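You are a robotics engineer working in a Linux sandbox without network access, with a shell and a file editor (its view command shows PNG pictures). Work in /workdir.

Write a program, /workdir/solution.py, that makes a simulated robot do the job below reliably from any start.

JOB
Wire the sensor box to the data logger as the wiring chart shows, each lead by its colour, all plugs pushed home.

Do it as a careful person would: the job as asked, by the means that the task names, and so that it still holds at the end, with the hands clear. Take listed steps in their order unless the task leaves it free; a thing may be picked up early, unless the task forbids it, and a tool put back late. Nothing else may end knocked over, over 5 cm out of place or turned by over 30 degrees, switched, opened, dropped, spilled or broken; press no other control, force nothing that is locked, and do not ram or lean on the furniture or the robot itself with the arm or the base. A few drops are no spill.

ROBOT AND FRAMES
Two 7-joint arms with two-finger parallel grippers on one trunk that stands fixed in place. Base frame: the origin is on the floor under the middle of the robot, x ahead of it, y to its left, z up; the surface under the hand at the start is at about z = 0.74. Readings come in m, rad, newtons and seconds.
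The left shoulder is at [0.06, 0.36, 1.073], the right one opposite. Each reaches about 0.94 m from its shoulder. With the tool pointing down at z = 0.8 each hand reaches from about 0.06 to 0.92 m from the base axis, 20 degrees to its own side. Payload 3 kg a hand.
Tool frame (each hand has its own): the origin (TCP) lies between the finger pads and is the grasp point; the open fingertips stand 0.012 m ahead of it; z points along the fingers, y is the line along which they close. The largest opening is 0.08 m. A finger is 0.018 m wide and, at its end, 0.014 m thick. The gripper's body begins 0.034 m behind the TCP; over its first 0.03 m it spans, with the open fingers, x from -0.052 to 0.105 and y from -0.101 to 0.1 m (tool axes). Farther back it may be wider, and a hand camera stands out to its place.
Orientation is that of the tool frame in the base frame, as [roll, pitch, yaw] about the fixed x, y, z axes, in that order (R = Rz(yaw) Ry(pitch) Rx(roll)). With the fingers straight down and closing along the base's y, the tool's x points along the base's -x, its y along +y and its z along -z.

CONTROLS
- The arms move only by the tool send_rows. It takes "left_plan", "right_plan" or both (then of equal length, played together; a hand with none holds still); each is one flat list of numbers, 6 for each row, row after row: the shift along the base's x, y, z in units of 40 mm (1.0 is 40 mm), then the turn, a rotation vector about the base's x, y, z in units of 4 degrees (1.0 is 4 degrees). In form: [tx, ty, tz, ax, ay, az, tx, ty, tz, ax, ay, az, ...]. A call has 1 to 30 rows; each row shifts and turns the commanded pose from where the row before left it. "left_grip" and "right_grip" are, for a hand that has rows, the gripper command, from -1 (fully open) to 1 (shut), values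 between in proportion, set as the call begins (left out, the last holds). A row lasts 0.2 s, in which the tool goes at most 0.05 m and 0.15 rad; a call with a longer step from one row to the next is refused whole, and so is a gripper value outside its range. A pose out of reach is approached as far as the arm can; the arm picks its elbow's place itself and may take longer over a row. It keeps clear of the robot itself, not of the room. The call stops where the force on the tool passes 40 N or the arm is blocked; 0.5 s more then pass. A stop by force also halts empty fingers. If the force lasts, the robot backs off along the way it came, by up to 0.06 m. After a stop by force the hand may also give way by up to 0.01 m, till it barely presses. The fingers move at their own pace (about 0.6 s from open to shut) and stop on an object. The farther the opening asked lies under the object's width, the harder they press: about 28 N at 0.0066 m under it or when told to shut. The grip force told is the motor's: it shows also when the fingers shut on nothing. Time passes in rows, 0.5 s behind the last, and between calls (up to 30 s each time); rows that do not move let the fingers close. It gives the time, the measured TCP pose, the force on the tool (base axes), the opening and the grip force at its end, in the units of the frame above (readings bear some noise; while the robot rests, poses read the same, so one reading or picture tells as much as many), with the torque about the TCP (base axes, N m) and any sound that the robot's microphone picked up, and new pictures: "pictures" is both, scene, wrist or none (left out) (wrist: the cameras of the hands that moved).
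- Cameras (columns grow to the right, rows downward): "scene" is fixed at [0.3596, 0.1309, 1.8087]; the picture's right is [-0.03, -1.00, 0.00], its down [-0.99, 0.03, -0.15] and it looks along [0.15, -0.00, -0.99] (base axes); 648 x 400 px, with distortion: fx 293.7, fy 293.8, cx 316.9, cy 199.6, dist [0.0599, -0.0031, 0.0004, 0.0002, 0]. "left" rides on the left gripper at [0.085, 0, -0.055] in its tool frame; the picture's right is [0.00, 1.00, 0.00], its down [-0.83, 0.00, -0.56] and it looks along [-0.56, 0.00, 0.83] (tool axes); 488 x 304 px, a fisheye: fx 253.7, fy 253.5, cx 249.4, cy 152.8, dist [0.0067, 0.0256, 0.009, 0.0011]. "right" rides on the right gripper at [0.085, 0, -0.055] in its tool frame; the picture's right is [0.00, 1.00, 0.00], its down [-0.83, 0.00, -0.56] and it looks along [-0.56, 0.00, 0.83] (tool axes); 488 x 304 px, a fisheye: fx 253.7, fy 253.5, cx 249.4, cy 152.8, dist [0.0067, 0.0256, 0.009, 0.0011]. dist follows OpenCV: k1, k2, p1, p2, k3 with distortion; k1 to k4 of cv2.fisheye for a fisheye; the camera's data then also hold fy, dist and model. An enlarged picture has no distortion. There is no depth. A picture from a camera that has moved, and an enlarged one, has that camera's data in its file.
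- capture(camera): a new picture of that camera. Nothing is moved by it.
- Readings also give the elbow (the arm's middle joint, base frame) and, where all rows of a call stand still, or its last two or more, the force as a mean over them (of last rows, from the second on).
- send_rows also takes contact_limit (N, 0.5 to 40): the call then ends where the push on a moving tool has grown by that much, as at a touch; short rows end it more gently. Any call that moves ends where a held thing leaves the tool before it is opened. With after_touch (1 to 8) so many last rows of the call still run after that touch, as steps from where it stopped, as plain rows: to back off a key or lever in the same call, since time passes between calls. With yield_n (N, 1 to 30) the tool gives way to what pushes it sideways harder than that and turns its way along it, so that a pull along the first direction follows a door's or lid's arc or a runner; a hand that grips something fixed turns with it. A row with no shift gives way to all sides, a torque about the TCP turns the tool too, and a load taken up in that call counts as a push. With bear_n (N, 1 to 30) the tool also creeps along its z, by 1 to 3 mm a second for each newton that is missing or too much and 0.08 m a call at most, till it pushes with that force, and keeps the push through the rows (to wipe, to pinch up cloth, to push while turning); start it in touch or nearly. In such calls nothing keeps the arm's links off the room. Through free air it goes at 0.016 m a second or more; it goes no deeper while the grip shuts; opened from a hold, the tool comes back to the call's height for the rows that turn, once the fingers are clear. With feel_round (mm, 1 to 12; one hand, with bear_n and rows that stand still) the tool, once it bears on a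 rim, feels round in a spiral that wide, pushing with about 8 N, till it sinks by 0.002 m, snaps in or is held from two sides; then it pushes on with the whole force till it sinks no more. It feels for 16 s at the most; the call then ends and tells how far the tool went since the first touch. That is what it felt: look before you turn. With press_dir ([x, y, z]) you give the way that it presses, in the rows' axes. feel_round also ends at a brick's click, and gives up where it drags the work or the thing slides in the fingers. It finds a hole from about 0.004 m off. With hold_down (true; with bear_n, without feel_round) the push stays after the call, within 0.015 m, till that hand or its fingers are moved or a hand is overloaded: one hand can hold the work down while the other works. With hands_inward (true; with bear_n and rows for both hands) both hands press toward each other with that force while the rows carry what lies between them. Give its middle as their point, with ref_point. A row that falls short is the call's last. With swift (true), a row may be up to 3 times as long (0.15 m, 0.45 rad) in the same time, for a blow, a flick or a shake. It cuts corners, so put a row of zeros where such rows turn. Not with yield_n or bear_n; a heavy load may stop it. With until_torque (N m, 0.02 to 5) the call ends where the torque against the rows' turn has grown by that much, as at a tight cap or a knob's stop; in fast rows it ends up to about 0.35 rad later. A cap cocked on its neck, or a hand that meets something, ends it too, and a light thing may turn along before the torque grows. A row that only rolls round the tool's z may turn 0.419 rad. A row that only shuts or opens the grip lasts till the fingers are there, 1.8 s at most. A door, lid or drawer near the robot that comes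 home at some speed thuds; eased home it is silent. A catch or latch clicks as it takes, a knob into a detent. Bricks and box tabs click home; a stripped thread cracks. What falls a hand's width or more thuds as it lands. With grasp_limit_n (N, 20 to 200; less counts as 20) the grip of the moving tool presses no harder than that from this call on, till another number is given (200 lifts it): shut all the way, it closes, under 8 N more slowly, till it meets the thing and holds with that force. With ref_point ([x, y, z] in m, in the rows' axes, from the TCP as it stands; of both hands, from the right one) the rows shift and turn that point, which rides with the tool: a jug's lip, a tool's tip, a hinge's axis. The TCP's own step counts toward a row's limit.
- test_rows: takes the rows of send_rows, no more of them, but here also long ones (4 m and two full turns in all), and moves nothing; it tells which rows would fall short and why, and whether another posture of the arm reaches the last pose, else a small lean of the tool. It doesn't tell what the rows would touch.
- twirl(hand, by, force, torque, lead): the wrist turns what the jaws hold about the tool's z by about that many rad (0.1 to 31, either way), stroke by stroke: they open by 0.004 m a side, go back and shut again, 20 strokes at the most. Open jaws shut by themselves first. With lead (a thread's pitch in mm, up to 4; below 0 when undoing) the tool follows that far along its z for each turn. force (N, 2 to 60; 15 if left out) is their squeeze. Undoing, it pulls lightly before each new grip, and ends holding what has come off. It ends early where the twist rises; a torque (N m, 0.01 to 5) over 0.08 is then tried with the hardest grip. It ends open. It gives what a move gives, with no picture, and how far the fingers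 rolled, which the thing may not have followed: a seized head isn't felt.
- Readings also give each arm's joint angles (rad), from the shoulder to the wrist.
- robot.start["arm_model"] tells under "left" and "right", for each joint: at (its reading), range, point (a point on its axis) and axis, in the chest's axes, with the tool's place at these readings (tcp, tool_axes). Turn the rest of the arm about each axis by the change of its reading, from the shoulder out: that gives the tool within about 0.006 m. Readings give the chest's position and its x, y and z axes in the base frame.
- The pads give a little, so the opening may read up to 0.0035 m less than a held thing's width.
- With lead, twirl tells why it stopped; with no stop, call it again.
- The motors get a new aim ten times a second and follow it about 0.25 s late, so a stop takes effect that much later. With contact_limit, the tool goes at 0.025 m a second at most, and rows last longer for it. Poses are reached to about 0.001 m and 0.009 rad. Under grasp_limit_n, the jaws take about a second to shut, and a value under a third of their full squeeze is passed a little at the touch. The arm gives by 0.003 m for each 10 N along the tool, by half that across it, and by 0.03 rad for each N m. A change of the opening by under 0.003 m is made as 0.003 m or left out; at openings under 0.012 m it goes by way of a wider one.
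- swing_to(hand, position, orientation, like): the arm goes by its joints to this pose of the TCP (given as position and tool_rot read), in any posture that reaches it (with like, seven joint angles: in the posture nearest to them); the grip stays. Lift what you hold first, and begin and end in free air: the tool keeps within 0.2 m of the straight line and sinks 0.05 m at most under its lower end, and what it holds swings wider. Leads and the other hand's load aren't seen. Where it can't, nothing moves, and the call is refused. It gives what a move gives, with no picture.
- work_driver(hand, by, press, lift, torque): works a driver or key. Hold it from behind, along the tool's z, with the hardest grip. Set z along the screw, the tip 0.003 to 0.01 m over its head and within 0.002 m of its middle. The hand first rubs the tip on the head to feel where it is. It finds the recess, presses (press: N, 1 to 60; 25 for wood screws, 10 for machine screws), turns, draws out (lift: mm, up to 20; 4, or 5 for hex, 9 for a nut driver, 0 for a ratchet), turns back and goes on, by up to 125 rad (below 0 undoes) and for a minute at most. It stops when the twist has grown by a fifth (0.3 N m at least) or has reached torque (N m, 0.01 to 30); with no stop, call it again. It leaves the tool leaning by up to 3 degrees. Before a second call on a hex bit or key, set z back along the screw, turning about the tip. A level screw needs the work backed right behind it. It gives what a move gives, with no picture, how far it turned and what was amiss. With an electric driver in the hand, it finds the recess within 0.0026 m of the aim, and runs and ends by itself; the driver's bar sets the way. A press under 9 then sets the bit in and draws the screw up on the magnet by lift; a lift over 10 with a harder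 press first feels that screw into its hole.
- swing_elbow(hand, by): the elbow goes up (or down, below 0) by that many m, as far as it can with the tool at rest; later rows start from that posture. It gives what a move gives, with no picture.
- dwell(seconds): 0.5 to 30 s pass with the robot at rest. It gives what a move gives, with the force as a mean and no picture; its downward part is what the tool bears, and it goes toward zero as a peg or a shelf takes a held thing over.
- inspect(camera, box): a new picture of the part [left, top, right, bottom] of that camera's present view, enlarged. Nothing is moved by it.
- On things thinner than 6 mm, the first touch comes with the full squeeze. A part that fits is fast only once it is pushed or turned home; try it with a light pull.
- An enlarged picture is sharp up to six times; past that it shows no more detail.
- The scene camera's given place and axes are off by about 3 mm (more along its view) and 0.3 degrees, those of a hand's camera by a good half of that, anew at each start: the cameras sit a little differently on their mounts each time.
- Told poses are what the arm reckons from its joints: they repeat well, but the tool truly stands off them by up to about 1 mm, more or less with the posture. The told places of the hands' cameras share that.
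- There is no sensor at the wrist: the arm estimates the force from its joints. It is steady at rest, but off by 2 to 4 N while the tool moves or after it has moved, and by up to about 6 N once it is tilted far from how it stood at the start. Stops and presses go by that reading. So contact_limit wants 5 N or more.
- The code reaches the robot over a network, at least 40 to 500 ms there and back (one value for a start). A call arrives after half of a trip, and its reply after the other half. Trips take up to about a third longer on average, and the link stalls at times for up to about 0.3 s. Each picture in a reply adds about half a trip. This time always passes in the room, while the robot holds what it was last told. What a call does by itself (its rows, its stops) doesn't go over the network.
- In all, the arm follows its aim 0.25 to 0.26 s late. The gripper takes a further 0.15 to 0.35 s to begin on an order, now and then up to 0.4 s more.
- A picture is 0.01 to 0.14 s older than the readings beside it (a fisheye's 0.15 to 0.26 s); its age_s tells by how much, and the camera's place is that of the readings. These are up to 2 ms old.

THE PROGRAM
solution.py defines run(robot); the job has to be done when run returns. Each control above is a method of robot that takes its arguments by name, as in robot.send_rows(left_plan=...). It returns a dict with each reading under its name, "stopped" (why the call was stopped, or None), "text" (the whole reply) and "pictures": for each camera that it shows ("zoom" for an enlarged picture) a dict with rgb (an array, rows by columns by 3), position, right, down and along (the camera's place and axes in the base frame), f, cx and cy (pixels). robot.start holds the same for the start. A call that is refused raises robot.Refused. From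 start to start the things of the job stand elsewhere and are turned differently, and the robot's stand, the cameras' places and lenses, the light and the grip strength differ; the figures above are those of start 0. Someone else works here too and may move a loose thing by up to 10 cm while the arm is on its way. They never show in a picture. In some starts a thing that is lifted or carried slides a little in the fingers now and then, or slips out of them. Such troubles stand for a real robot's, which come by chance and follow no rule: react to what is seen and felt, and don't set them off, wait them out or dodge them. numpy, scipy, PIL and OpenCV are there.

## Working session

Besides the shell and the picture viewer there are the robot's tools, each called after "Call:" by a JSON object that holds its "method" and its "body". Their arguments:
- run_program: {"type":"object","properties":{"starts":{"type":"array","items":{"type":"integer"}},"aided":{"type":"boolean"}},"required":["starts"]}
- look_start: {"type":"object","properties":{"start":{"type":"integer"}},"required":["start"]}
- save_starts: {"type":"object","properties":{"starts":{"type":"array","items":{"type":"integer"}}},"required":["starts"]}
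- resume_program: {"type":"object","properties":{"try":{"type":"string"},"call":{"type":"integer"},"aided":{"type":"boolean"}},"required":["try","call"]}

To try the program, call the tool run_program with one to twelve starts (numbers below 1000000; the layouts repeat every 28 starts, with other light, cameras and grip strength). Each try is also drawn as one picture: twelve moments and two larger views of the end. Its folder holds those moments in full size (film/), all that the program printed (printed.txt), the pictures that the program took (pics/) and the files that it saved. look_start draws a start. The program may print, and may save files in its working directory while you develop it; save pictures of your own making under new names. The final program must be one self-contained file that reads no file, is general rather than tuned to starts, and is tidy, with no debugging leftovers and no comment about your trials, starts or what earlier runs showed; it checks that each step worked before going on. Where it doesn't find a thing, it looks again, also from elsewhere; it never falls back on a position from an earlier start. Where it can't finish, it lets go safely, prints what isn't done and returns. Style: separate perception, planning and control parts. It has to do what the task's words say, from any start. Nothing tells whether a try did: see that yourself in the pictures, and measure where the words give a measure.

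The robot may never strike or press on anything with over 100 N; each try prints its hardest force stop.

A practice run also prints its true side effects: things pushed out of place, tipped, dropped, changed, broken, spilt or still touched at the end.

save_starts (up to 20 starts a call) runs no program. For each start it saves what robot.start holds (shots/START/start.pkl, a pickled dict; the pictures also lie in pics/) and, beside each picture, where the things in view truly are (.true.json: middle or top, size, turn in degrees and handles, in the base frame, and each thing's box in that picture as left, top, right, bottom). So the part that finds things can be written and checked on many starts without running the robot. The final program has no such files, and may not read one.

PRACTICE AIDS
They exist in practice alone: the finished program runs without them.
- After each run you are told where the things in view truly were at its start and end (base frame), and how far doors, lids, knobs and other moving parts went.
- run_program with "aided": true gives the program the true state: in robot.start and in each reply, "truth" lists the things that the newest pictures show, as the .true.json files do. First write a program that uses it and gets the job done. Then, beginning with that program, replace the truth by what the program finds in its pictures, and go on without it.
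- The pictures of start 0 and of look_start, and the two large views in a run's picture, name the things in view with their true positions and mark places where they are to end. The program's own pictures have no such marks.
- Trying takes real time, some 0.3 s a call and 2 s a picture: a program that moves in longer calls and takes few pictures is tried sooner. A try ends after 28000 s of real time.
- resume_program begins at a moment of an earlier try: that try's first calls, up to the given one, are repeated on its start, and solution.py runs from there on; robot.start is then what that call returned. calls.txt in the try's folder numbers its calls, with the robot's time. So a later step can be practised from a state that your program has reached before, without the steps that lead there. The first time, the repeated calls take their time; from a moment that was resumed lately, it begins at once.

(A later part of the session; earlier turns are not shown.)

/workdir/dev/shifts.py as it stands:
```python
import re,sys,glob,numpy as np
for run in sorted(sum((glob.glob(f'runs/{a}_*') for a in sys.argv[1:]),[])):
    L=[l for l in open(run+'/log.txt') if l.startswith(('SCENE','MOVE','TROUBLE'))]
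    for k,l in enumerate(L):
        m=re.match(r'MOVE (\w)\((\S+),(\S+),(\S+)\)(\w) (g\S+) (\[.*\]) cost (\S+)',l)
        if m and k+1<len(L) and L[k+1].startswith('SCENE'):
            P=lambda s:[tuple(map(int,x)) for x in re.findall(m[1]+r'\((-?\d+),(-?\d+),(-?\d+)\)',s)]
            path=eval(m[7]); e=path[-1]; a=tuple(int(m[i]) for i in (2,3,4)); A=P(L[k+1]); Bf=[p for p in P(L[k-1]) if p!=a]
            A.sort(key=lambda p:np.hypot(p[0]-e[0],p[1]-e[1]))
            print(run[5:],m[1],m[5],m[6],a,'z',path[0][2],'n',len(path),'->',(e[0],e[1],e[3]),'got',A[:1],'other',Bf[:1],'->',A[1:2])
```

Call:
{"method": "run_program", "body": {"starts": [22,10,3,21]}}

```text
start 22: the program ran to its end; ended at 795 s after 485 calls; force stops 1, the hardest at 55 N; side effects: none; picture: runs/018_start22/film.png
truly, at the start (base frame, m): red lead middle [0.728, -0.093, 0.745]; red plug middle [0.717, 0.166, 0.747], turned -172.0 degrees; red plug middle [0.721, -0.353, 0.747], turned -5.0 degrees; yellow lead middle [0.489, 0.017, 0.743]; yellow plug middle [0.498, 0.275, 0.747], turned -93.0 degrees; yellow plug middle [0.481, -0.241, 0.747], turned -88.0 degrees; white lead middle [0.605, -0.011, 0.743]; white plug middle [0.602, 0.247, 0.747], turned -70.0 degrees; white plug middle [0.608, -0.27, 0.747], turned -86.0 degrees; green lead middle [0.683, 0.026, 0.743]; green plug middle [0.667, 0.281, 0.747], turned -81.0 degrees; green plug middle [0.708, -0.229, 0.747], turned -88.0 degrees; blue lead middle [0.544, -0.039, 0.743]; blue plug middle [0.547, 0.22, 0.747], turned -83.0 degrees; blue plug middle [0.542, -0.297, 0.747], turned -85.0 degrees; dropping funnel middle [0.58, 0.369, 0.808], turned 180.0 degrees
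truly, at the end (base frame, m): red lead middle [0.634, 0.03, 0.758]; red plug middle [0.731, 0.212, 0.78], turned 90.0 degrees; red plug middle [0.731, -0.146, 0.78], turned 90.0 degrees; yellow lead middle [0.601, 0.062, 0.759]; yellow plug middle [0.731, 0.169, 0.78], turned 87.0 degrees; yellow plug middle [0.731, -0.06, 0.78], turned 99.0 degrees; white lead middle [0.633, -0.049, 0.756]; white plug middle [0.731, 0.126, 0.78], turned 89.0 degrees; white plug middle [0.731, -0.232, 0.78], turned -96.0 degrees; green lead middle [0.599, -0.002, 0.756]; green plug middle [0.731, 0.083, 0.78], turned 86.0 degrees; green plug middle [0.731, -0.103, 0.78], turned -111.0 degrees; blue lead middle [0.602, -0.066, 0.758]; blue plug middle [0.731, 0.04, 0.78], turned 87.0 degrees; blue plug middle [0.731, -0.189, 0.78], turned -53.0 degrees; long roller middle [0.499, -0.497, 0.758], turned -90.0 degrees
r180 r0 g90 g180 g45 G behind r0 R R behind G!(pose is now the measured one) G!(the plug is no longer there) G behind W behind W behind B behind B Y behind Y behind reseat reseat reseat reseat

start 10: the program ran to its end; ended at 743 s after 453 calls; force stops 0; side effects: none; picture: runs/018_start10/film.png
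truly, at the start (base frame, m): red lead middle [0.502, -0.05, 0.743]; red plug middle [0.501, 0.209, 0.747], turned -93.0 degrees; red plug middle [0.503, -0.308, 0.747], turned -86.0 degrees; yellow lead middle [0.277, -0.103, 0.743]; yellow plug middle [0.288, 0.155, 0.747], turned -94.0 degrees; yellow plug middle [0.266, -0.362, 0.747], turned -88.0 degrees; white lead middle [0.399, -0.084, 0.743]; white plug middle [0.4, 0.174, 0.747], turned -70.0 degrees; white plug middle [0.399, -0.343, 0.747], turned -87.0 degrees; green lead middle [0.458, -0.067, 0.743]; green plug middle [0.463, 0.191, 0.747], turned -78.0 degrees; green plug middle [0.453, -0.325, 0.747], turned -84.0 degrees; blue lead middle [0.309, -0.02, 0.743]; blue plug middle [0.302, 0.238, 0.747], turned -81.0 degrees; blue plug middle [0.317, -0.279, 0.747], turned -83.0 degrees; long roller middle [0.419, -0.427, 0.758], turned -90.0 degrees
truly, at the end (base frame, m): red lead middle [0.431, -0.018, 0.759]; red plug middle [0.531, 0.162, 0.78], turned -83.0 degrees; red plug middle [0.531, -0.196, 0.78], turned 166.0 degrees; yellow lead middle [0.402, 0.012, 0.758]; yellow plug middle [0.531, 0.119, 0.78], turned 89.0 degrees; yellow plug middle [0.531, -0.11, 0.78], turned -93.0 degrees; white lead middle [0.431, -0.099, 0.76]; white plug middle [0.531, 0.076, 0.78], turned 31.0 degrees; white plug middle [0.531, -0.282, 0.78], turned -93.0 degrees; green lead middle [0.413, -0.042, 0.755]; green plug middle [0.531, 0.033, 0.78], turned -87.0 degrees; green plug middle [0.531, -0.153, 0.78], turned -93.0 degrees; blue lead middle [0.402, -0.117, 0.757]; blue plug middle [0.531, -0.01, 0.78], turned -76.0 degrees; blue plug middle [0.531, -0.239, 0.78], turned -92.0 degrees; glass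 kettle middle [0.503, 0.575, 0.81], turned -90.0 degrees
r90 r90 R g125 g135!(pose is now the measured one) g135 G!( met something over the plug) G behind g45 G behind w135 W W behind R behind B behind B behind Y behind Y behind reseat

start 3: the program ran to its end; ended at 939 s after 574 calls; force stops 0; side effects: none; picture: runs/018_start3/film.png
truly, at the start (base frame, m): red lead middle [0.614, 0.107, 0.743]; red plug middle [0.571, 0.353, 0.747], turned -82.0 degrees; red plug middle [0.667, -0.137, 0.747], turned -139.0 degrees; yellow lead middle [0.42, 0.1, 0.743]; yellow plug middle [0.412, 0.359, 0.747], turned -90.0 degrees; yellow plug middle [0.428, -0.158, 0.747], turned -84.0 degrees; white lead middle [0.528, 0.09, 0.743]; white plug middle [0.523, 0.348, 0.747], turned -69.0 degrees; white plug middle [0.533, -0.169, 0.747], turned -86.0 degrees; green lead middle [0.644, 0.081, 0.743]; green plug middle [0.66, 0.338, 0.747], turned -87.0 degrees; green plug middle [0.617, -0.172, 0.747], turned -107.0 degrees; blue lead middle [0.462, 0.112, 0.743]; blue plug middle [0.46, 0.371, 0.747], turned -82.0 degrees; blue plug middle [0.465, -0.146, 0.747], turned -84.0 degrees; coil condenser middle [0.65, 0.473, 0.819], turned -180.0 degrees
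truly, at the end (base frame, m): red lead middle [0.583, 0.136, 0.756]; red plug middle [0.681, 0.312, 0.78], turned -87.0 degrees; red plug middle [0.681, -0.046, 0.78], turned -119.0 degrees; yellow lead middle [0.552, 0.162, 0.758]; yellow plug middle [0.681, 0.269, 0.78], turned -72.0 degrees; yellow plug middle [0.681, 0.04, 0.78], turned 94.0 degrees; white lead middle [0.583, 0.049, 0.758]; white plug middle [0.681, 0.226, 0.78], turned -94.0 degrees; white plug middle [0.681, -0.132, 0.78], turned 118.0 degrees; green lead middle [0.595, 0.118, 0.756]; green plug middle [0.681, 0.183, 0.78], turned 83.0 degrees; green plug middle [0.681, -0.003, 0.78], turned -172.0 degrees; blue lead middle [0.552, 0.035, 0.757]; blue plug middle [0.681, 0.14, 0.78], turned -86.0 degrees; blue plug middle [0.681, -0.089, 0.78], turned 110.0 degrees; dropping funnel middle [0.53, 0.469, 0.808], turned -180.0 degrees
r90!(the plug is no longer there) r90!(the plug is no longer there) r90 r125 R!(the plug is no longer there) r180 R behind r180 g90 g125 G behind G behind R behind W w125 W behind B behind b125 B behind Y behind Y behind reseat reseat reseat reseat reseat reseat reseat reseat

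start 21: the program ran to its end; ended at 1174 s after 591 calls; force stops 0; side effects: none; picture: runs/018_start21/film.png
truly, at the start (base frame, m): red lead middle [0.583, 0.104, 0.743]; red plug middle [0.582, 0.363, 0.747], turned -93.0 degrees; red plug middle [0.585, -0.154, 0.747], turned -86.0 degrees; yellow lead middle [0.419, 0.083, 0.743]; yellow plug middle [0.416, 0.342, 0.747], turned -91.0 degrees; yellow plug middle [0.422, -0.175, 0.747], turned -85.0 degrees; white lead middle [0.664, 0.028, 0.743]; white plug middle [0.651, 0.286, 0.747], turned -68.0 degrees; white plug middle [0.677, -0.23, 0.747], turned -84.0 degrees; green lead middle [0.635, 0.133, 0.743]; green plug middle [0.645, 0.392, 0.747], turned -80.0 degrees; green plug middle [0.626, -0.125, 0.747], turned -84.0 degrees; blue lead middle [0.48, 0.084, 0.743]; blue plug middle [0.498, 0.342, 0.747], turned -87.0 degrees; blue plug middle [0.462, -0.174, 0.747], turned -88.0 degrees; dropping funnel middle [0.53, 0.469, 0.808], turned -180.0 degrees
truly, at the end (base frame, m): red lead middle [0.582, 0.129, 0.756]; red plug middle [0.681, 0.312, 0.78], turned 89.0 degrees; red plug middle [0.681, -0.046, 0.78], turned 93.0 degrees; yellow lead middle [0.551, 0.161, 0.759]; yellow plug middle [0.681, 0.269, 0.78], turned -66.0 degrees; yellow plug middle [0.681, 0.04, 0.78], turned -80.0 degrees; white lead middle [0.585, 0.055, 0.76]; white plug middle [0.681, 0.226, 0.78], turned 79.0 degrees; white plug middle [0.682, -0.132, 0.78], turned 91.0 degrees; green lead middle [0.556, 0.117, 0.756]; green plug middle [0.681, 0.183, 0.78], turned 63.0 degrees; green plug middle [0.681, -0.003, 0.78], turned 155.0 degrees; blue lead middle [0.551, 0.033, 0.757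]; blue plug middle [0.681, 0.14, 0.78], turned 129.0 degrees; blue plug middle [0.681, -0.089, 0.78], turned -125.0 degrees; dropping funnel middle [0.53, 0.469, 0.808], turned -180.0 degrees
w180 w90!(the left hand fell short) w90 W behind w0!(the plug is no longer there) r45 r55 g125 g90 g55 G g45 G behind W!(n did not go into the socket) W behind R behind R behind B behind B Y behind Y behind reseat reseat reseat reseat reseat reseat reseat reseat
```

```bash
cd /workdir; for s in 22 10 3 21; do echo == $s; grep 'seated\|   sockets' runs/018_start$s/log.txt | cut -c1-120; grep '   home' runs/018_start$s/log.txt | awk '{printf "%s%s ", substr($2,1,1), ($3=="[" ? $4 : substr($3,2))} END {print $NF}'; done; python3 dev/shifts.py 018
```

```text
== 22
   sockets [ 0.734   0.1264 -0.0798  0.043 ] 0.92647487
   sockets [ 0.7333 -0.1458  0.0798  0.0428] 0.65711653
   seated [0.5, -1.5, 7.8, -0.3, 5.3] [0.6, 0.63, 0.63, 0.59, 0.57]
   seated [6.7, -0.5, -1.1, -0.3, -0.4] [0.66, 0.64, 0.68, 0.63, 0.66]
   seated [0.9, -1.0, 5.5, -0.0, -0.2] [0.61, 0.62, 0.63, 0.59, 0.55]
   seated [-0.6, -0.4, -1.2, -0.9, -0.5] [0.64, 0.64, 0.68, 0.61, 0.65]
   seated [0.8, -0.6, -0.2, -0.3, -0.3] [0.61, 0.62, 0.54, 0.59, 0.55]
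   seated [-0.6, -0.8, -1.2, -1.0, -0.8] [0.65, 0.65, 0.68, 0.62, 0.66]
F-8.5 T2. T0.7 F-11.6 T1.9 F-9.4 T1.1 F-8.6 F-7.3 F-7.9 T1.9 F-9.8 F-7.8 T1.3 F-8.3 F-6.6 F-7.9 T1.4 F-4.8 T1.7 T2. T1.4 0.1
== 10
   sockets [ 0.5342  0.0754 -0.0024  0.0429] 0.97520673
   sockets [ 0.5339 -0.1955 -0.2877  0.0429] 0.74707186
   seated [-0.4, 3.7, -0.4, -0.5, -0.3] [0.61, 0.62, 0.6, 0.59, 0.56]
   seated [-0.3, 0.2, -0.5, -0.5, -0.4] [0.66, 0.66, 0.7, 0.64, 0.68]
   seated [-0.6, -1.8, -0.5, -0.2, -0.6] [0.61, 0.62, 0.61, 0.6, 0.56]
   seated [-0.2, 0.1, -0.5, -0.1, -0.0] [0.68, 0.65, 0.7, 0.63, 0.67]
T1.4 F-9.8 T1.1 F-6. T1.4 T0.2 F-8. T0.7 F-7.6 T1.4 F-7.5 T1.4 F-10.8 T1.9 F-9.5 F-7.5 F-9.7 T0.9 T1.1 0.2
== 3
   sockets [0.6847 0.2263 0.1866 0.0431] 0.8287328
   sockets [ 0.6847 -0.0457  0.0906  0.043 ] 0.76586205
   seated [0.0, -0.5, 0.0, 10.5, 7.5] [0.58, 0.6, 0.56, 0.56, 0.54]
   seated [9.2, -0.2, -0.8, 10.1, -0.2] [0.66, 0.65, 0.69, 0.61, 0.67]
   seated [-0.2, -0.6, -0.3, -0.2, 5.8] [0.58, 0.59, 0.56, 0.57, 0.55]
   seated [-0.2, -0.2, -0.8, 6.5, -0.2] [0.65, 0.65, 0.69, 0.62, 0.67]
   seated [-0.1, -0.7, 0.0, 0.2, 4.4] [0.58, 0.59, 0.56, 0.56, 0.55]
   seated [-0.3, -0.1, -0.9, 4.6, -0.3] [0.65, 0.65, 0.69, 0.63, 0.67]
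   seated [-0.4, -1.1, -0.3, 0.0, -0.3] [0.58, 0.6, 0.56, 0.57, 0.52]
   seated [-0.4, -0.2, -0.7, 0.1, -0.1] [0.66, 0.65, 0.69, 0.64, 0.67]
F-8.6 T0.7 F-11.3 T0.8 F-9.5 F-9.9 F-9.9 T0.9 T-0.1 F-10.3 T0.5 F-9.7 F-8.6 F-9.7 F-9.4 F-9.7 F-8.7 F-8.5 T1. T0.4 F-5.8 T0.9 F-8.1 F-3.8 F-4.7 T0.5 T0.9 0.4
== 21
   sockets [ 0.6856  0.2261 -0.125   0.0432] 0.8601675
   sockets [ 0.6851 -0.0462  0.0559  0.0431] 0.69496095
   seated [10.0, 0.6, 6.0, 10.4, -0.0] [0.6, 0.59, 0.62, 0.58, 0.53]
   seated [9.1, 0.4, 10.2, 0.1, 11.4] [0.68, 0.67, 0.66, 0.66, 0.67]
   seated [0.3, 0.5, 0.4, 0.5, -0.2] [0.56, 0.59, 0.58, 0.57, 0.54]
   seated [8.7, 0.2, -0.5, 0.1, 0.3] [0.67, 0.67, 0.67, 0.65, 0.67]
   seated [0.2, 0.5, 0.2, 0.3, -0.2] [0.57, 0.59, 0.58, 0.58, 0.54]
   seated [8.5, 0.1, -0.4, 0.0, 0.5] [0.67, 0.67, 0.67, 0.65, 0.67]
   seated [0.2, 0.7, 0.1, 0.4, -0.2] [0.56, 0.59, 0.59, 0.57, 0.53]
   seated [-0.3, 0.2, -0.6, 0.0, 0.2] [0.68, 0.67, 0.67, 0.65, 0.68]
F-11.2 F-8.8 T1.2 F-9.5 F-10. F-20.1 F-11.2 F-10.7 F-10.9 F-10.1 F-9.4 F-9.8 F-6.3 T0.5 T0.4 F-9.2 F-9.3 F-11.1 T-0.1 T-0.3 T-0. T-0.1 F-8.8 T0.4 T0.2 F-8.3 T0.2 0.0
018_start10 r L g-90/-26 (33, -237, -90) z 880 n 4 -> (124, -222, -70) got [(123, -223, -76)] other [(33, 259, 89)] -> [(23, 249, 98)]
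018_start10 r R g90/-26 (23, 249, 98) z 790 n 3 -> (175, 249, 100) got [(169, 252, 98)] other [(123, -223, -76)] -> [(126, -231, -91)]
018_start10 g L g-125/-12 (72, 240, 88) z 790 n 3 -> (198, 219, 90) got [(203, 220, 145)] other [(82, -257, -90)] -> [(84, -212, -102)]
018_start10 g R g135/-26 (104, -237, -102) z 790 n 3 -> (177, -267, -90) got [(183, -271, -116)] other [(203, 221, 139)] -> [(192, 210, 109)]
018_start10 g R g45/0 (195, 244, 143) z 790 n 3 -> (200, 190, 70) got [(203, 212, 161)] other [] -> []
018_start10 w L g-135/0 (100, 240, 76) z 790 n 3 -> (140, 250, 90) got [(141, 249, 91)] other [(138, -253, -86)] -> [(137, -246, -88)]
018_start21 w R g180/0 (9, -313, -86) z 880 n 3 -> (150, -240, -70) got [(173, -281, -99)] other [(34, 186, 92)] -> [(29, 173, 106)]
018_start21 w R g90/-38 (27, 176, 106) z 790 n 3 -> (226, 192, 70) got [(217, 193, 80)] other [(180, -283, -108)] -> [(180, -286, -105)]
018_start21 r R g45/0 (100, -236, -90) z 790 n 3 -> (140, -240, -90) got [(138, -253, -51)] other [(103, 261, 91)] -> [(103, 218, 103)]
018_start21 r L g-55/0 (103, 218, 103) z 790 n 3 -> (140, 210, 60) got [(139, 215, 64)] other [(138, -253, -51)] -> [(137, -270, -75)]
018_start21 g R g125/12 (59, -206, -92) z 790 n 3 -> (123, -211, -100) got [(124, -210, -146)] other [(40, 291, 87)] -> [(42, 245, 94)]
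018_start21 g L g-90/20 (42, 245, 94) z 790 n 3 -> (114, 203, 50) got [(110, 206, 67)] other [(124, -210, -146)] -> [(124, -210, -145)]
018_start21 g L g-55/-26 (110, 206, 67) z 790 n 3 -> (215, 190, 60) got [(220, 200, 81)] other [(124, -210, -145)] -> [(127, -207, -133)]
018_start21 g L g-45/0 (261, 294, 131) z 790 n 3 -> (230, 280, 80) got [(231, 286, 84)] other [] -> []
018_start22 r R g180/-12 (12, -332, -94) z 880 n 3 -> (171, -238, -60) got [(171, -240, -57)] other [(17, 167, 97)] -> [(12, 146, 77)]
018_start22 r R g0/0 (171, -240, -57) z 920 n 4 -> (160, -190, -50) got [(161, -192, -43)] other [(12, 146, 77)] -> [(50, 28, 4)]
018_start22 g R g90/28 (28, -210, -82) z 790 n 3 -> (156, -162, -70) got [(150, -166, -82)] other [(66, 281, 94)] -> [(64, 315, 89)]
018_start22 g R g180/0 (150, -166, -82) z 790 n 4 -> (110, -160, -50) got [(112, -158, -50)] other [(64, 315, 89)] -> [(67, 279, 59)]
018_start22 g L g45/0 (67, 279, 59) z 790 n 4 -> (110, 170, 20) got [(108, 176, 6)] other [(112, -158, -50)] -> [(111, -166, -50)]
018_start22 r L g0/12 (48, 37, -6) z 880 n 3 -> (113, 99, 10) got [(111, 102, 8)] other [(167, -198, -39)] -> [(168, -198, -38)]
018_start3 r L g-90/-38 (17, -218, -89) z 790 n 3 -> (127, -231, -80) got [(118, -238, -96)] other [(113, 252, 99)] -> [(113, 253, 96)]
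018_start3 r R g125/0 (118, -238, -96) z 790 n 3 -> (190, -200, -70) got [(197, -216, -146)] other [(113, 253, 96)] -> [(111, 219, 98)]
018_start3 r L g180/0 (111, 219, 98) z 920 n 4 -> (200, 230, 60) got [(200, 234, 43)] other [(196, -217, -147)] -> [(183, -147, -97)]
018_start3 r L g180/-26 (212, 238, 68) z 790 n 3 -> (122, 266, 70) got [(121, 268, 70)] other [] -> []
018_start3 g L g90/-26 (26, 238, 86) z 790 n 3 -> (205, 210, 90) got [(202, 210, 100)] other [(66, -256, -98)] -> [(67, -256, -95)]
018_start3 g R g125/0 (67, -256, -95) z 790 n 3 -> (110, -260, -60) got [(116, -273, -127)] other [(202, 210, 100)] -> [(196, 147, 102)]
018_start3 w R g125/0 (198, -226, -129) z 790 n 3 -> (150, -240, -70) got [(151, -242, -79)] other [] -> []
018_start3 b R g-125/-26 (228, -246, -79) z 790 n 3 -> (195, -250, -60) got [(193, -251, -57)] other [] -> []
```

```bash
cd /workdir; for s in 22 10 3 21; do echo == $s; grep -B3 '^TROUBLE' runs/018_start$s/log.txt | grep -v '   test\|^--' | sed 's/q \[[^]]*\]//; s/the commanded pose.*//' | cut -c1-210; done
```

```text
== 22
    364.6 l rows 8 {'contact_limit': 10} -> [0.6238 0.1656 0.7703] 6.0 12.3 F [0.6, -3.3, 2.1] w 0.013   
    366.3 l rows 7 {'contact_limit': 5} -> [0.6237 0.166  0.7675] 6.1 12.7 F [1.2, -1.5, 2.2] w 0.013  stopped in row 5 (left hand): the force on the tool changed by as much as was asked; 
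    367.5 l rows 1 {'left_grip': 0.475} -> [0.6232 0.165  0.7664] 5.6 12.6 F [-0.7, -1.5, -1.7] w 0.021   
TROUBLE stopped in row 7 (left hand): the force on the tool passed its limit at 55 N (the readings are from after the stop); 
    378.1 l rows 4 {'left_grip': 0.475} -> [0.621  0.171  0.8231] 11.5 11.9 F [0.8, -2.0, -0.5] w 0.021   
   again [ 0.0086 -0.0021  0.    ] -4.4 0.67
TROUBLE the plug is no longer there
== 10
    175.5 r rows 10 {'contact_limit': 5} -> [ 0.4499 -0.2705  0.7558] 33.3 -0.1 F [-0.2, -1.1, -0.4] w 0.0456   
    177.3 r rows 1 {'right_grip': 1.0} -> [ 0.4499 -0.2706  0.7558] 33.3 -0.1 F [-0.3, -1.1, -0.4] w 0.0282   
    179.8 r rows 11  -> [ 0.4243 -0.2868  0.7902] 73.7 -0.1 F [-0.2, -1.3, 0.2] w 0.0  stopped in row 10 (right hand): the held thing left the tool; 
TROUBLE stopped in row 10 (right hand): the held thing left the tool; 
    219.2 r rows 1  -> [0.3452 0.1447 0.8231] 108.5 12.0 F [0.1, -0.2, -0.1] w 0.0207   
    221.8 r rows 10 {'contact_limit': 10} -> [0.3452 0.1446 0.7758] 108.5 12.0 F [0.0, -3.5, 0.0] w 0.0207   
    223.1 r rows 10 {'contact_limit': 5} -> [0.3449 0.1442 0.7733] 108.5 12.0 F [1.0, -1.7, 0.5] w 0.0207  stopped in row 3 (right hand): the force on the tool changed by as much as was asked; 
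TROUBLE the fingers met something over the plug
== 3
    35.3 r rows 4 {'right_grip': 0.07500000000000007} -> [ 0.6613 -0.1277  0.8296] -179.6 -26.0 F [1.2, 1.9, 0.6] w 0.0371   
   again [-0.002   0.0049  0.    ] 2.7 0.34
TROUBLE the plug is no longer there
    53.8 l rows 4 {'left_grip': 0.07500000000000007} -> [ 0.6621 -0.1275  0.8291] 179.6 -25.9 F [-1.1, 0.9, -0.2] w 0.0367   
   again [-0.0046 -0.0015  0.    ] 3.6 0.34
TROUBLE the plug is no longer there
    128.0 l rows 4 {'left_grip': 0.475} -> [ 0.4915 -0.123   0.8233] -146.0 12.1 F [2.5, 0.4, -0.7] w 0.0207   
   again [-0.0095  0.0023  0.    ] -1.8 0.64
TROUBLE the plug is no longer there
== 21
    107.7 l rows 8 {'contact_limit': 10} -> [0.6493 0.2613 0.7739] -163.4 -38.0 F [-0.2, -0.4, 0.8] w 0.0266   
    110.0 l rows 7 {'contact_limit': 5} -> [0.6499 0.2612 0.7618] -163.4 -38.0 F [0.0, -0.7, 0.0] w 0.0266   
    111.7 l rows 1 {'left_grip': 0.07500000000000007} -> [0.6499 0.2611 0.7618] -163.4 -38.0 F [0.1, -0.8, -0.1] w 0.0367   
TROUBLE the left hand fell short
    227.9 r rows 4 {'right_grip': 0.475} -> [ 0.5058 -0.1881  0.8234] 92.8 -12.1 F [-1.6, 0.3, 1.9] w 0.0205   
   again [-0.001   0.0004  0.    ] -179.3 0.95
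TROUBLE the plug is no longer there
    585.9 l rows 8 {'contact_limit': 10} -> [ 0.5068 -0.1847  0.7711] -87.0 12.6 F [0.1, -1.4, -0.3] w 0.013   
    588.2 l rows 7 {'contact_limit': 5} -> [ 0.5068 -0.1849  0.7596] -87.0 12.5 F [-0.2, -0.1, 0.7] w 0.013   
    590.0 l rows 1 {'left_grip': 0.475} -> [ 0.5068 -0.1843  0.7589] -87.0 12.5 F [-0.3, -0.1, -2.4] w 0.0209   
TROUBLE the pin did not go into the socket
```

```bash
cd /workdir && wc -l src/*.py && cat src/a_head.py && cat src/d_act.py
```

```text
  156 src/a_head.py
  147 src/b_see.py
  138 src/b_see2.py
  134 src/b_see3.py
  308 src/c_plan.py
  247 src/d_act.py
  174 src/e_job.py
   32 src/z_dbg.py
 1336 total
"""Wire the sensor box to the data logger as the wiring chart shows.

Perception finds the boxes, reads the chart and locates the plugs in the hands' pictures.
Planning picks a grasp that clears everything near, and shifts a plug that has none.
Control moves the arms, grips, and pushes each plug home by feel.
"""
import itertools
from collections import Counter
from dataclasses import dataclass, replace

import cv2
import numpy as np
from scipy.optimize import linear_sum_assignment
from scipy.spatial.transform import Rotation

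# Sizes of the equipment, in metres.
TABLE = 0.74
BOX_DEPTH, BOX_WIDTH, BOX_HEIGHT = 0.17, 0.235, 0.09
SOCKET_HEIGHT, SOCKET_PITCH, SOCKET_RADIUS = 0.04, 0.043, 0.0038
BODY_HALF, BODY_SIDE = 0.014, 0.007
PIN_TIP, PIN_RADIUS = 0.044, 0.003
SLEEVE_END, SLEEVE_RADIUS = 0.023, 0.0039
CABLE_LENGTH, CABLE_AT_REST = 0.47, 0.454
BAY_HALF = 0.345
CHART_BEHIND, CHART_LEAN = 0.19, np.radians(20)

COLOURS = ("red", "yellow", "green", "blue", "white")
UP = np.array([0.0, 0.0, 1.0])
CELL = 0.002


def along(heading):
    """Level unit vector for a heading in degrees, or one for each of an array of them."""
    angle = np.radians(heading)
    return np.stack([np.cos(angle), np.sin(angle), np.zeros_like(angle)], axis=-1)


def wrapped(angle):
    return (angle + 180.0) % 360.0 - 180.0


def grid(origin, down, right, rows, columns):
    """Points of a plane, laid out as the pixels of a picture."""
    return origin + np.multiply.outer(rows, down)[:, None] + np.multiply.outer(columns, right)


def block(place, heading, behind, ahead, half_width, top):
    """The corners of an upright block that stands on the table."""
    foot = np.array([place[0], place[1], 0.0])
    return np.array([foot + x * along(heading) + y * along(heading + 90) + z * UP
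                     for x in (-behind, ahead) for y in (-half_width, half_width) for z in (TABLE, top)])


@dataclass(eq=False)
class Plug:
    """A plug: the middle of its body and the way its pin points, in degrees; or arrays of these for many."""
    colour: str
    place: np.ndarray
    heading: float
    pitch: float = 0.0
    score: float = 0.0

    @property
    def blocks(self):
        """Two blocks that enclose it: a thin one for its whole length and one for its body."""
        return [block(self.place, self.heading, behind, ahead, half, self.place[2] + half)
                for behind, ahead, half in ((SLEEVE_END, PIN_TIP, PIN_RADIUS), (BODY_HALF, BODY_HALF, BODY_SIDE))]

    def __getitem__(self, index):
        return replace(self, place=self.place[index], heading=self.heading[index])

    def point(self, distance):
        """The point on its axis that far ahead of the body's middle."""
        pitch = np.radians(self.pitch)
        return self.place + distance * (np.cos(pitch) * along(self.heading) + np.sin(pitch) * UP)


@dataclass(eq=False)
class Socket:
    """A socket: the middle of its mouth, the heading into it and the lead that belongs in it."""
    place: np.ndarray
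    heading: float
    colour: str = ""
    filled: bool = False

    @property
    def plug(self):
        """Its plug as it sits when it is home."""
        return Plug(self.colour, self.place - BODY_HALF * along(self.heading), self.heading)

    def overhangs(self, plug):
        """Whether its plug and cable would be in the way of a hand that reaches for a plug on the table."""
        offset = np.abs(plug.place - self.place)
        return (offset[..., 0] < 0.105) & (offset[..., 1] < 0.075)


class Bench:
    """What stands fixed: the two boxes with their rows of sockets, and the table before them."""

    def __init__(self, rows):
        self.rows = rows
        self.sockets = rows[0] + rows[1]
        self.front = np.mean([socket.place for socket in self.sockets], axis=0) - SOCKET_HEIGHT * UP
        self.boxes = [block(row[2].place, row[2].heading, 0, BOX_DEPTH, BOX_WIDTH / 2, TABLE + BOX_HEIGHT)
                      for row in rows]
        self.area = grid(self.front, [1, 0, 0], [0, 1, 0], np.arange(-0.4, 0.2, CELL), np.arange(-0.5, 0.5, CELL))

    @property
    def seated(self):
        return [socket.plug for socket in self.sockets if socket.filled]

    @property
    def empty(self):
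        return [socket for socket in self.sockets if not socket.filled]

    def cells(self, points):
        """The row and the column of the area's cell under each point."""
        cells = np.rint((np.asarray(points)[..., :2] - self.area[0, 0, :2]) / CELL).astype(int)
        return tuple(np.moveaxis(np.clip(cells, 0, np.subtract(self.area.shape[:2], 1)), -1, 0))


@dataclass
class Scene:
    """What lies on the table: loose plugs, and for each cell the height of other things and its bareness."""
    plugs: list
    clutter: np.ndarray
    bare: np.ndarray


@dataclass
class Pose:
    """A pose of a hand, camera behind: the fingers lean by tilt degrees toward the heading."""
    place: np.ndarray
    heading: float = 0.0
    tilt: float = 0.0

    @property
    def turn(self):
        return Rotation.from_euler("ZY", [self.heading, 180.0 - self.tilt], degrees=True)

    def points(self, shape):
        """Points of the tool frame in the base frame; place and heading may be arrays of many poses."""
        x, y, z = Rotation.from_euler("Y", 180.0 - self.tilt, degrees=True).apply(shape).T[:, :, None]
        ahead, left = (along(self.heading + turn)[..., None, :] for turn in (0, 90))
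        return self.place[..., None, :] + x * ahead + y * left + z * UP

    def shifted(self, shift):
        return replace(self, place=self.place + shift)

    def at_height(self, height):
        return self.shifted((height - self.place[2]) * UP)

    def toward(self, other, share):
        return Pose(self.place + share * (other.place - self.place),
                    self.heading + share * wrapped(other.heading - self.heading),
                    self.tilt + share * (other.tilt - self.tilt))


# ---------------------------------------------------------------- control

SAFE_HEIGHT = 0.97
STILL = [0.0] * 6
FIRST_PUSH = 27


class Trouble(Exception):
    """A step did not work out; the penalty tells how much that speaks against trying the same again."""

    def __init__(self, message, penalty=0.5):
        super().__init__(message)
        self.penalty = penalty


class Hand:
    """One arm with its gripper and camera."""

    def __init__(self, robot, name):
        self.robot, self.name = robot, name
        self.side = 1 if name == "left" else -1
        self.reading = robot.start
        self.shoulder = np.add(robot.start["chest position"], robot.start["arm_model"][name]["point"][0])
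        self.camera = View(robot.start["pictures"][name])
        self.mount = (self.turn.inv().apply(self.camera.eye - self.place), self.camera.axes @ self.turn.as_matrix())
        self.mount_error = mount_error(self.camera, self.place, self.turn, self.opening)
        self.aim, self.settled = (self.place, self.turn), True
        note_value('mount', name, self.mount_error.round(4))  #DBG

    def read(self, key):
        return self.reading[f"{self.name}_{key}"]

    @property
    def place(self):
        return np.array(self.read("position"))

    @property
    def turn(self):
        return Rotation.from_euler("xyz", self.read("tool_rot"))

    @property
    def pose(self):
        x_axis = self.turn.apply([1.0, 0.0, 0.0])
        return Pose(self.place, np.degrees(np.arctan2(-x_axis[1], -x_axis[0])), -np.degrees(np.arcsin(x_axis[2])))

    @property
    def opening(self):
        return self.read("gripper_width")

    @property
    def holds(self):
        return self.read("grasp_force") > 5 and self.opening > 0.003

    def call(self, control, **arguments):
        try:
            return getattr(self.robot, control)(**arguments)
        except self.robot.Refused as refusal:
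            raise Trouble(f"the {self.name} arm refused: {refusal}", 2.0) from refusal

    def rows(self, poses, step):
        """Rows that lead from the commanded pose through the poses."""
        rows, (place, turn) = [], self.aim
        for start, end in zip([replace(self.pose, place=place), *poses], poses):
            angle = (end.turn * start.turn.inv()).magnitude()
            count = int(max(np.linalg.norm(end.place - start.place) / step, angle / 0.135)) + 1
            for index in range(1, count + 1):
                pose = start.toward(end, index / count)
                rows.append([*(pose.place - place) / 0.04, *(pose.turn * turn.inv()).as_rotvec(degrees=True) / 4])
                place, turn = pose.place, pose.turn
        return np.array(rows)

    def reaches(self, poses):
        """Whether the arm could follow the poses from where it stands."""
        rows = self.rows(poses, 1.0)
        rows = np.array([part.sum(axis=0) for part in np.array_split(rows, min(len(rows), 30))])
        text = self.call("test_rows", **{f"{self.name}_plan": rows.ravel().tolist()})["text"]
        note_value('test', text[:200])  #DBG
        return "fall short" not in text

    def send(self, rows, opening=None, **options):
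        if opening is not None:
            options[f"{self.name}_grip"] = 1.0 - opening / 0.04
        self.reading = self.call("send_rows", **{f"{self.name}_plan": np.ravel(rows).tolist()}, **options)
        self.settled = False
        note(self, 'rows', len(rows), options or '')  #DBG
        return self.reading["stopped"]

    def follow(self, *poses, step=0.045, **options):
        """Goes through the poses; returns why it was stopped, or None."""
        rows = self.rows(poses, step)
        for first in range(0, len(rows), 30):
            stopped = self.send(rows[first:first + 30], **options)
            if stopped:
                self.aim = (self.place, self.turn)
                return stopped
        lost = np.linalg.norm(poses[-1].place - self.place) > 0.015
        self.aim = (self.place, self.turn) if lost else (poses[-1].place, poses[-1].turn)
        return None

    def go(self, *poses, **options):
        """Goes through the poses, and makes sure that it got to the last."""
        stopped = self.follow(*poses, **options)
        if stopped or np.linalg.norm(poses[-1].place - self.place) > 0.004 \
                or (poses[-1].turn * self.turn.inv()).magnitude() > 0.04:
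            raise Trouble(stopped or f"the {self.name} hand fell short")

    def feel(self, pose, limit=5, step=0.002):
        """Goes slowly toward a pose until it touches something; returns how far short it stopped."""
        self.follow(pose, step=step, contact_limit=limit)
        return np.linalg.norm(pose.place - self.place)

    def press(self, direction, force, seconds, **options):
        """Pushes with a set force."""
        self.send([STILL] * round(seconds / 0.2), bear_n=force, press_dir=direction.tolist(), **options)
        self.aim = (self.place, self.turn)

    def set_opening(self, opening):
        self.send([STILL], opening=opening)

    def swing(self, pose):
        """Goes by the joints to a pose high above the table, ending with the elbow up."""
        bearing = np.arctan2(*(pose.place - self.shoulder)[1::-1])
        roll = np.radians(wrapped(self.side * (pose.heading - np.degrees(bearing)) + 45) - 45)
        like = [-self.side * bearing, 0.4, 0.0, 2.2, 0.0, 0.6, np.clip(roll, -3.3, 1.7)]
        self.reading = self.call("swing_to", hand=self.name, position=pose.place.tolist(),
                                 orientation=pose.turn.as_euler("xyz").tolist(), like=[float(angle) for angle in like])
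        self.aim, self.settled = (pose.place, pose.turn), False
        note(self, 'swing')  #DBG

    def rise(self):
        """Goes straight up until the hand is over everything on the table."""
        if self.place[2] < SAFE_HEIGHT - 0.01:
            self.follow(self.pose.at_height(SAFE_HEIGHT))

    def park(self):
        self.rise()
        self.swing(Pose(np.array([0.38, 0.52 * self.side, 1.12]), 20 * self.side, -15))

    def look(self, points=None, margin=0):
        """A picture from this hand: the whole view, or the part round some points enlarged."""
        if not self.settled:
            self.reading, self.settled = self.call("dwell", seconds=0.5), True
        if points is None:
            view = View(self.call("capture", camera=self.name)["pictures"][self.name])
        else:
            self.camera.eye = self.place + self.turn.apply(self.mount[0] + self.mount_error)
            self.camera.axes = self.mount[1] @ self.turn.as_matrix().T
            pixels = self.camera.project(np.reshape(points, (-1, 3)))
            size = np.array(self.camera.rgb.shape[1::-1]) - 1
            low = np.clip(pixels.min(axis=0) - margin, 0, size - 40)
            high = np.clip(pixels.max(axis=0) + margin, low + 40, size)
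            view = View(self.call("inspect", camera=self.name, box=[int(v) for v in (*low, *high)])["pictures"]["zoom"])
        view.eye += self.turn.apply(self.mount_error)
        return view


def take(hand, plug, grip):
    """From over a plug, comes down on it and grips it."""
    pose = grip.pose(plug)
    hand.go(pose.at_height(hand.place[2]))
    hand.go(pose.shifted(0.018 * UP), step=0.005, contact_limit=10)
    depth = 0.004 if abs(grip.turn) == 90 else 0.0
    if hand.feel(pose.shifted(-depth * UP)) > depth + 0.006:
        raise Trouble("the fingers met something over the plug")
    if hand.reading["stopped"]:
        hand.follow(pose.at_height(hand.place[2] + 0.001))
    hand.set_opening(0.0)
    if not 0.011 < hand.opening < grip.width + 0.0025:
        hand.set_opening(grip.opening)
        raise Trouble("the fingers did not get the plug")


def lay_down(hand, pose, opening):
    """Lowers the held plug until it lies on the table, and lets go."""
    if not hand.follow(pose.shifted(0.012 * UP), step=0.005, contact_limit=10):
        hand.feel(pose)
    hand.set_opening(opening)


def measure_held(hand, expected):
    """The plug as it sits in the fingers."""
    view = hand.look([expected.point(-SLEEVE_END), expected.point(PIN_TIP)], 24)
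    held = fit_outline(view, expected, (0.007, 0.0015, 0.007, 2, 14))
    note_value('held', 'tip', ((held.point(PIN_TIP) - expected.point(PIN_TIP)) * 1e3).round(1), 'head', round(held.heading - expected.heading, 1), 'pitch', round(held.pitch - expected.pitch, 1), round(float(held.score), 2))  #DBG
    note_image('held', note_outline(view, held))  #DBG
    if held.score < 0.55:
        raise Trouble("the plug has slid in the fingers")
    return held


def in_line(hand, pose):
    """The pose moved sideways, so that the hand gets there by going straight along its heading."""
    ahead = along(pose.heading)
    return replace(pose, place=hand.aim[0] + ahead * ((pose.place - hand.aim[0]) @ ahead))


def push(hand, home, limit):
    """Pushes along the heading as far as it goes; returns whether a plug snapped in, and how short of home it ended."""
    ahead, home = along(home.heading), in_line(hand, home)
    beyond = home.shifted(0.014 * ahead)
    step = max(0.0013, np.linalg.norm(beyond.place - hand.place) / 29)
    stopped = hand.follow(beyond, step=step, contact_limit=limit)
    snapped = "snap" in hand.reading["text"]
    if not stopped:
        hand.follow(home)
    note_value('home', snapped, ((hand.place - home.place) * 1e3).round(1), hand.read('grasp_force'))  #DBG
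    return snapped, (home.place - hand.place) @ ahead


def push_from_behind(hand, socket):
    """With the open fingers astride a plug that sticks in its socket, pushes on the back of its body."""
    ahead = along(socket.heading)
    home = SQUARE.pose(socket.plug).shifted(-0.021 * ahead)
    hand.follow(home.shifted(-0.018 * ahead), step=0.01)
    hand.set_opening(0.009)
    push(hand, home, 32)
    hand.set_opening(SQUARE.opening)


def find_way_in(hand, flush):
    """From before a socket, gets the held pin into it; returns whether it is in."""
    ahead = along(flush.heading)
    if hand.feel(flush.shifted(-0.014 * ahead), 9, 0.003) < 0.009:
        return True
    hand.press(ahead, 12, 1.0, feel_round=6)
    note_value('felt', ((hand.place - flush.place) * 1e3).round(1))  #DBG
    return (flush.place - hand.place) @ ahead < 0.023


def insert(hand, held, socket):
    """Lines the held plug up with a socket, finds the way in, pushes it home and lets go."""
    flush = flush_pose(hand.pose, held, socket)
    if flush is None:
        raise Trouble("the plug has slid too far in the fingers")
    ahead = along(socket.heading)
    before = flush.shifted(-(PIN_TIP - BODY_HALF + 0.008) * ahead)
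    hand.go(before.shifted(0.02 * UP - 0.008 * ahead), before.shifted(-0.005 * ahead), before, step=0.02)
    snapped, short = push(hand, flush, FIRST_PUSH) if find_way_in(hand, flush) else (False, 1.0)
    if not (hand.holds and (snapped or short < 0.016)):
        hand.follow(in_line(hand, before).shifted(-0.01 * ahead), step=0.003)
        raise Trouble("the pin did not go into the socket")
    hand.set_opening(SQUARE.opening)
    if not snapped:
        note_step('behind')  #DBG
        push_from_behind(hand, socket)
```

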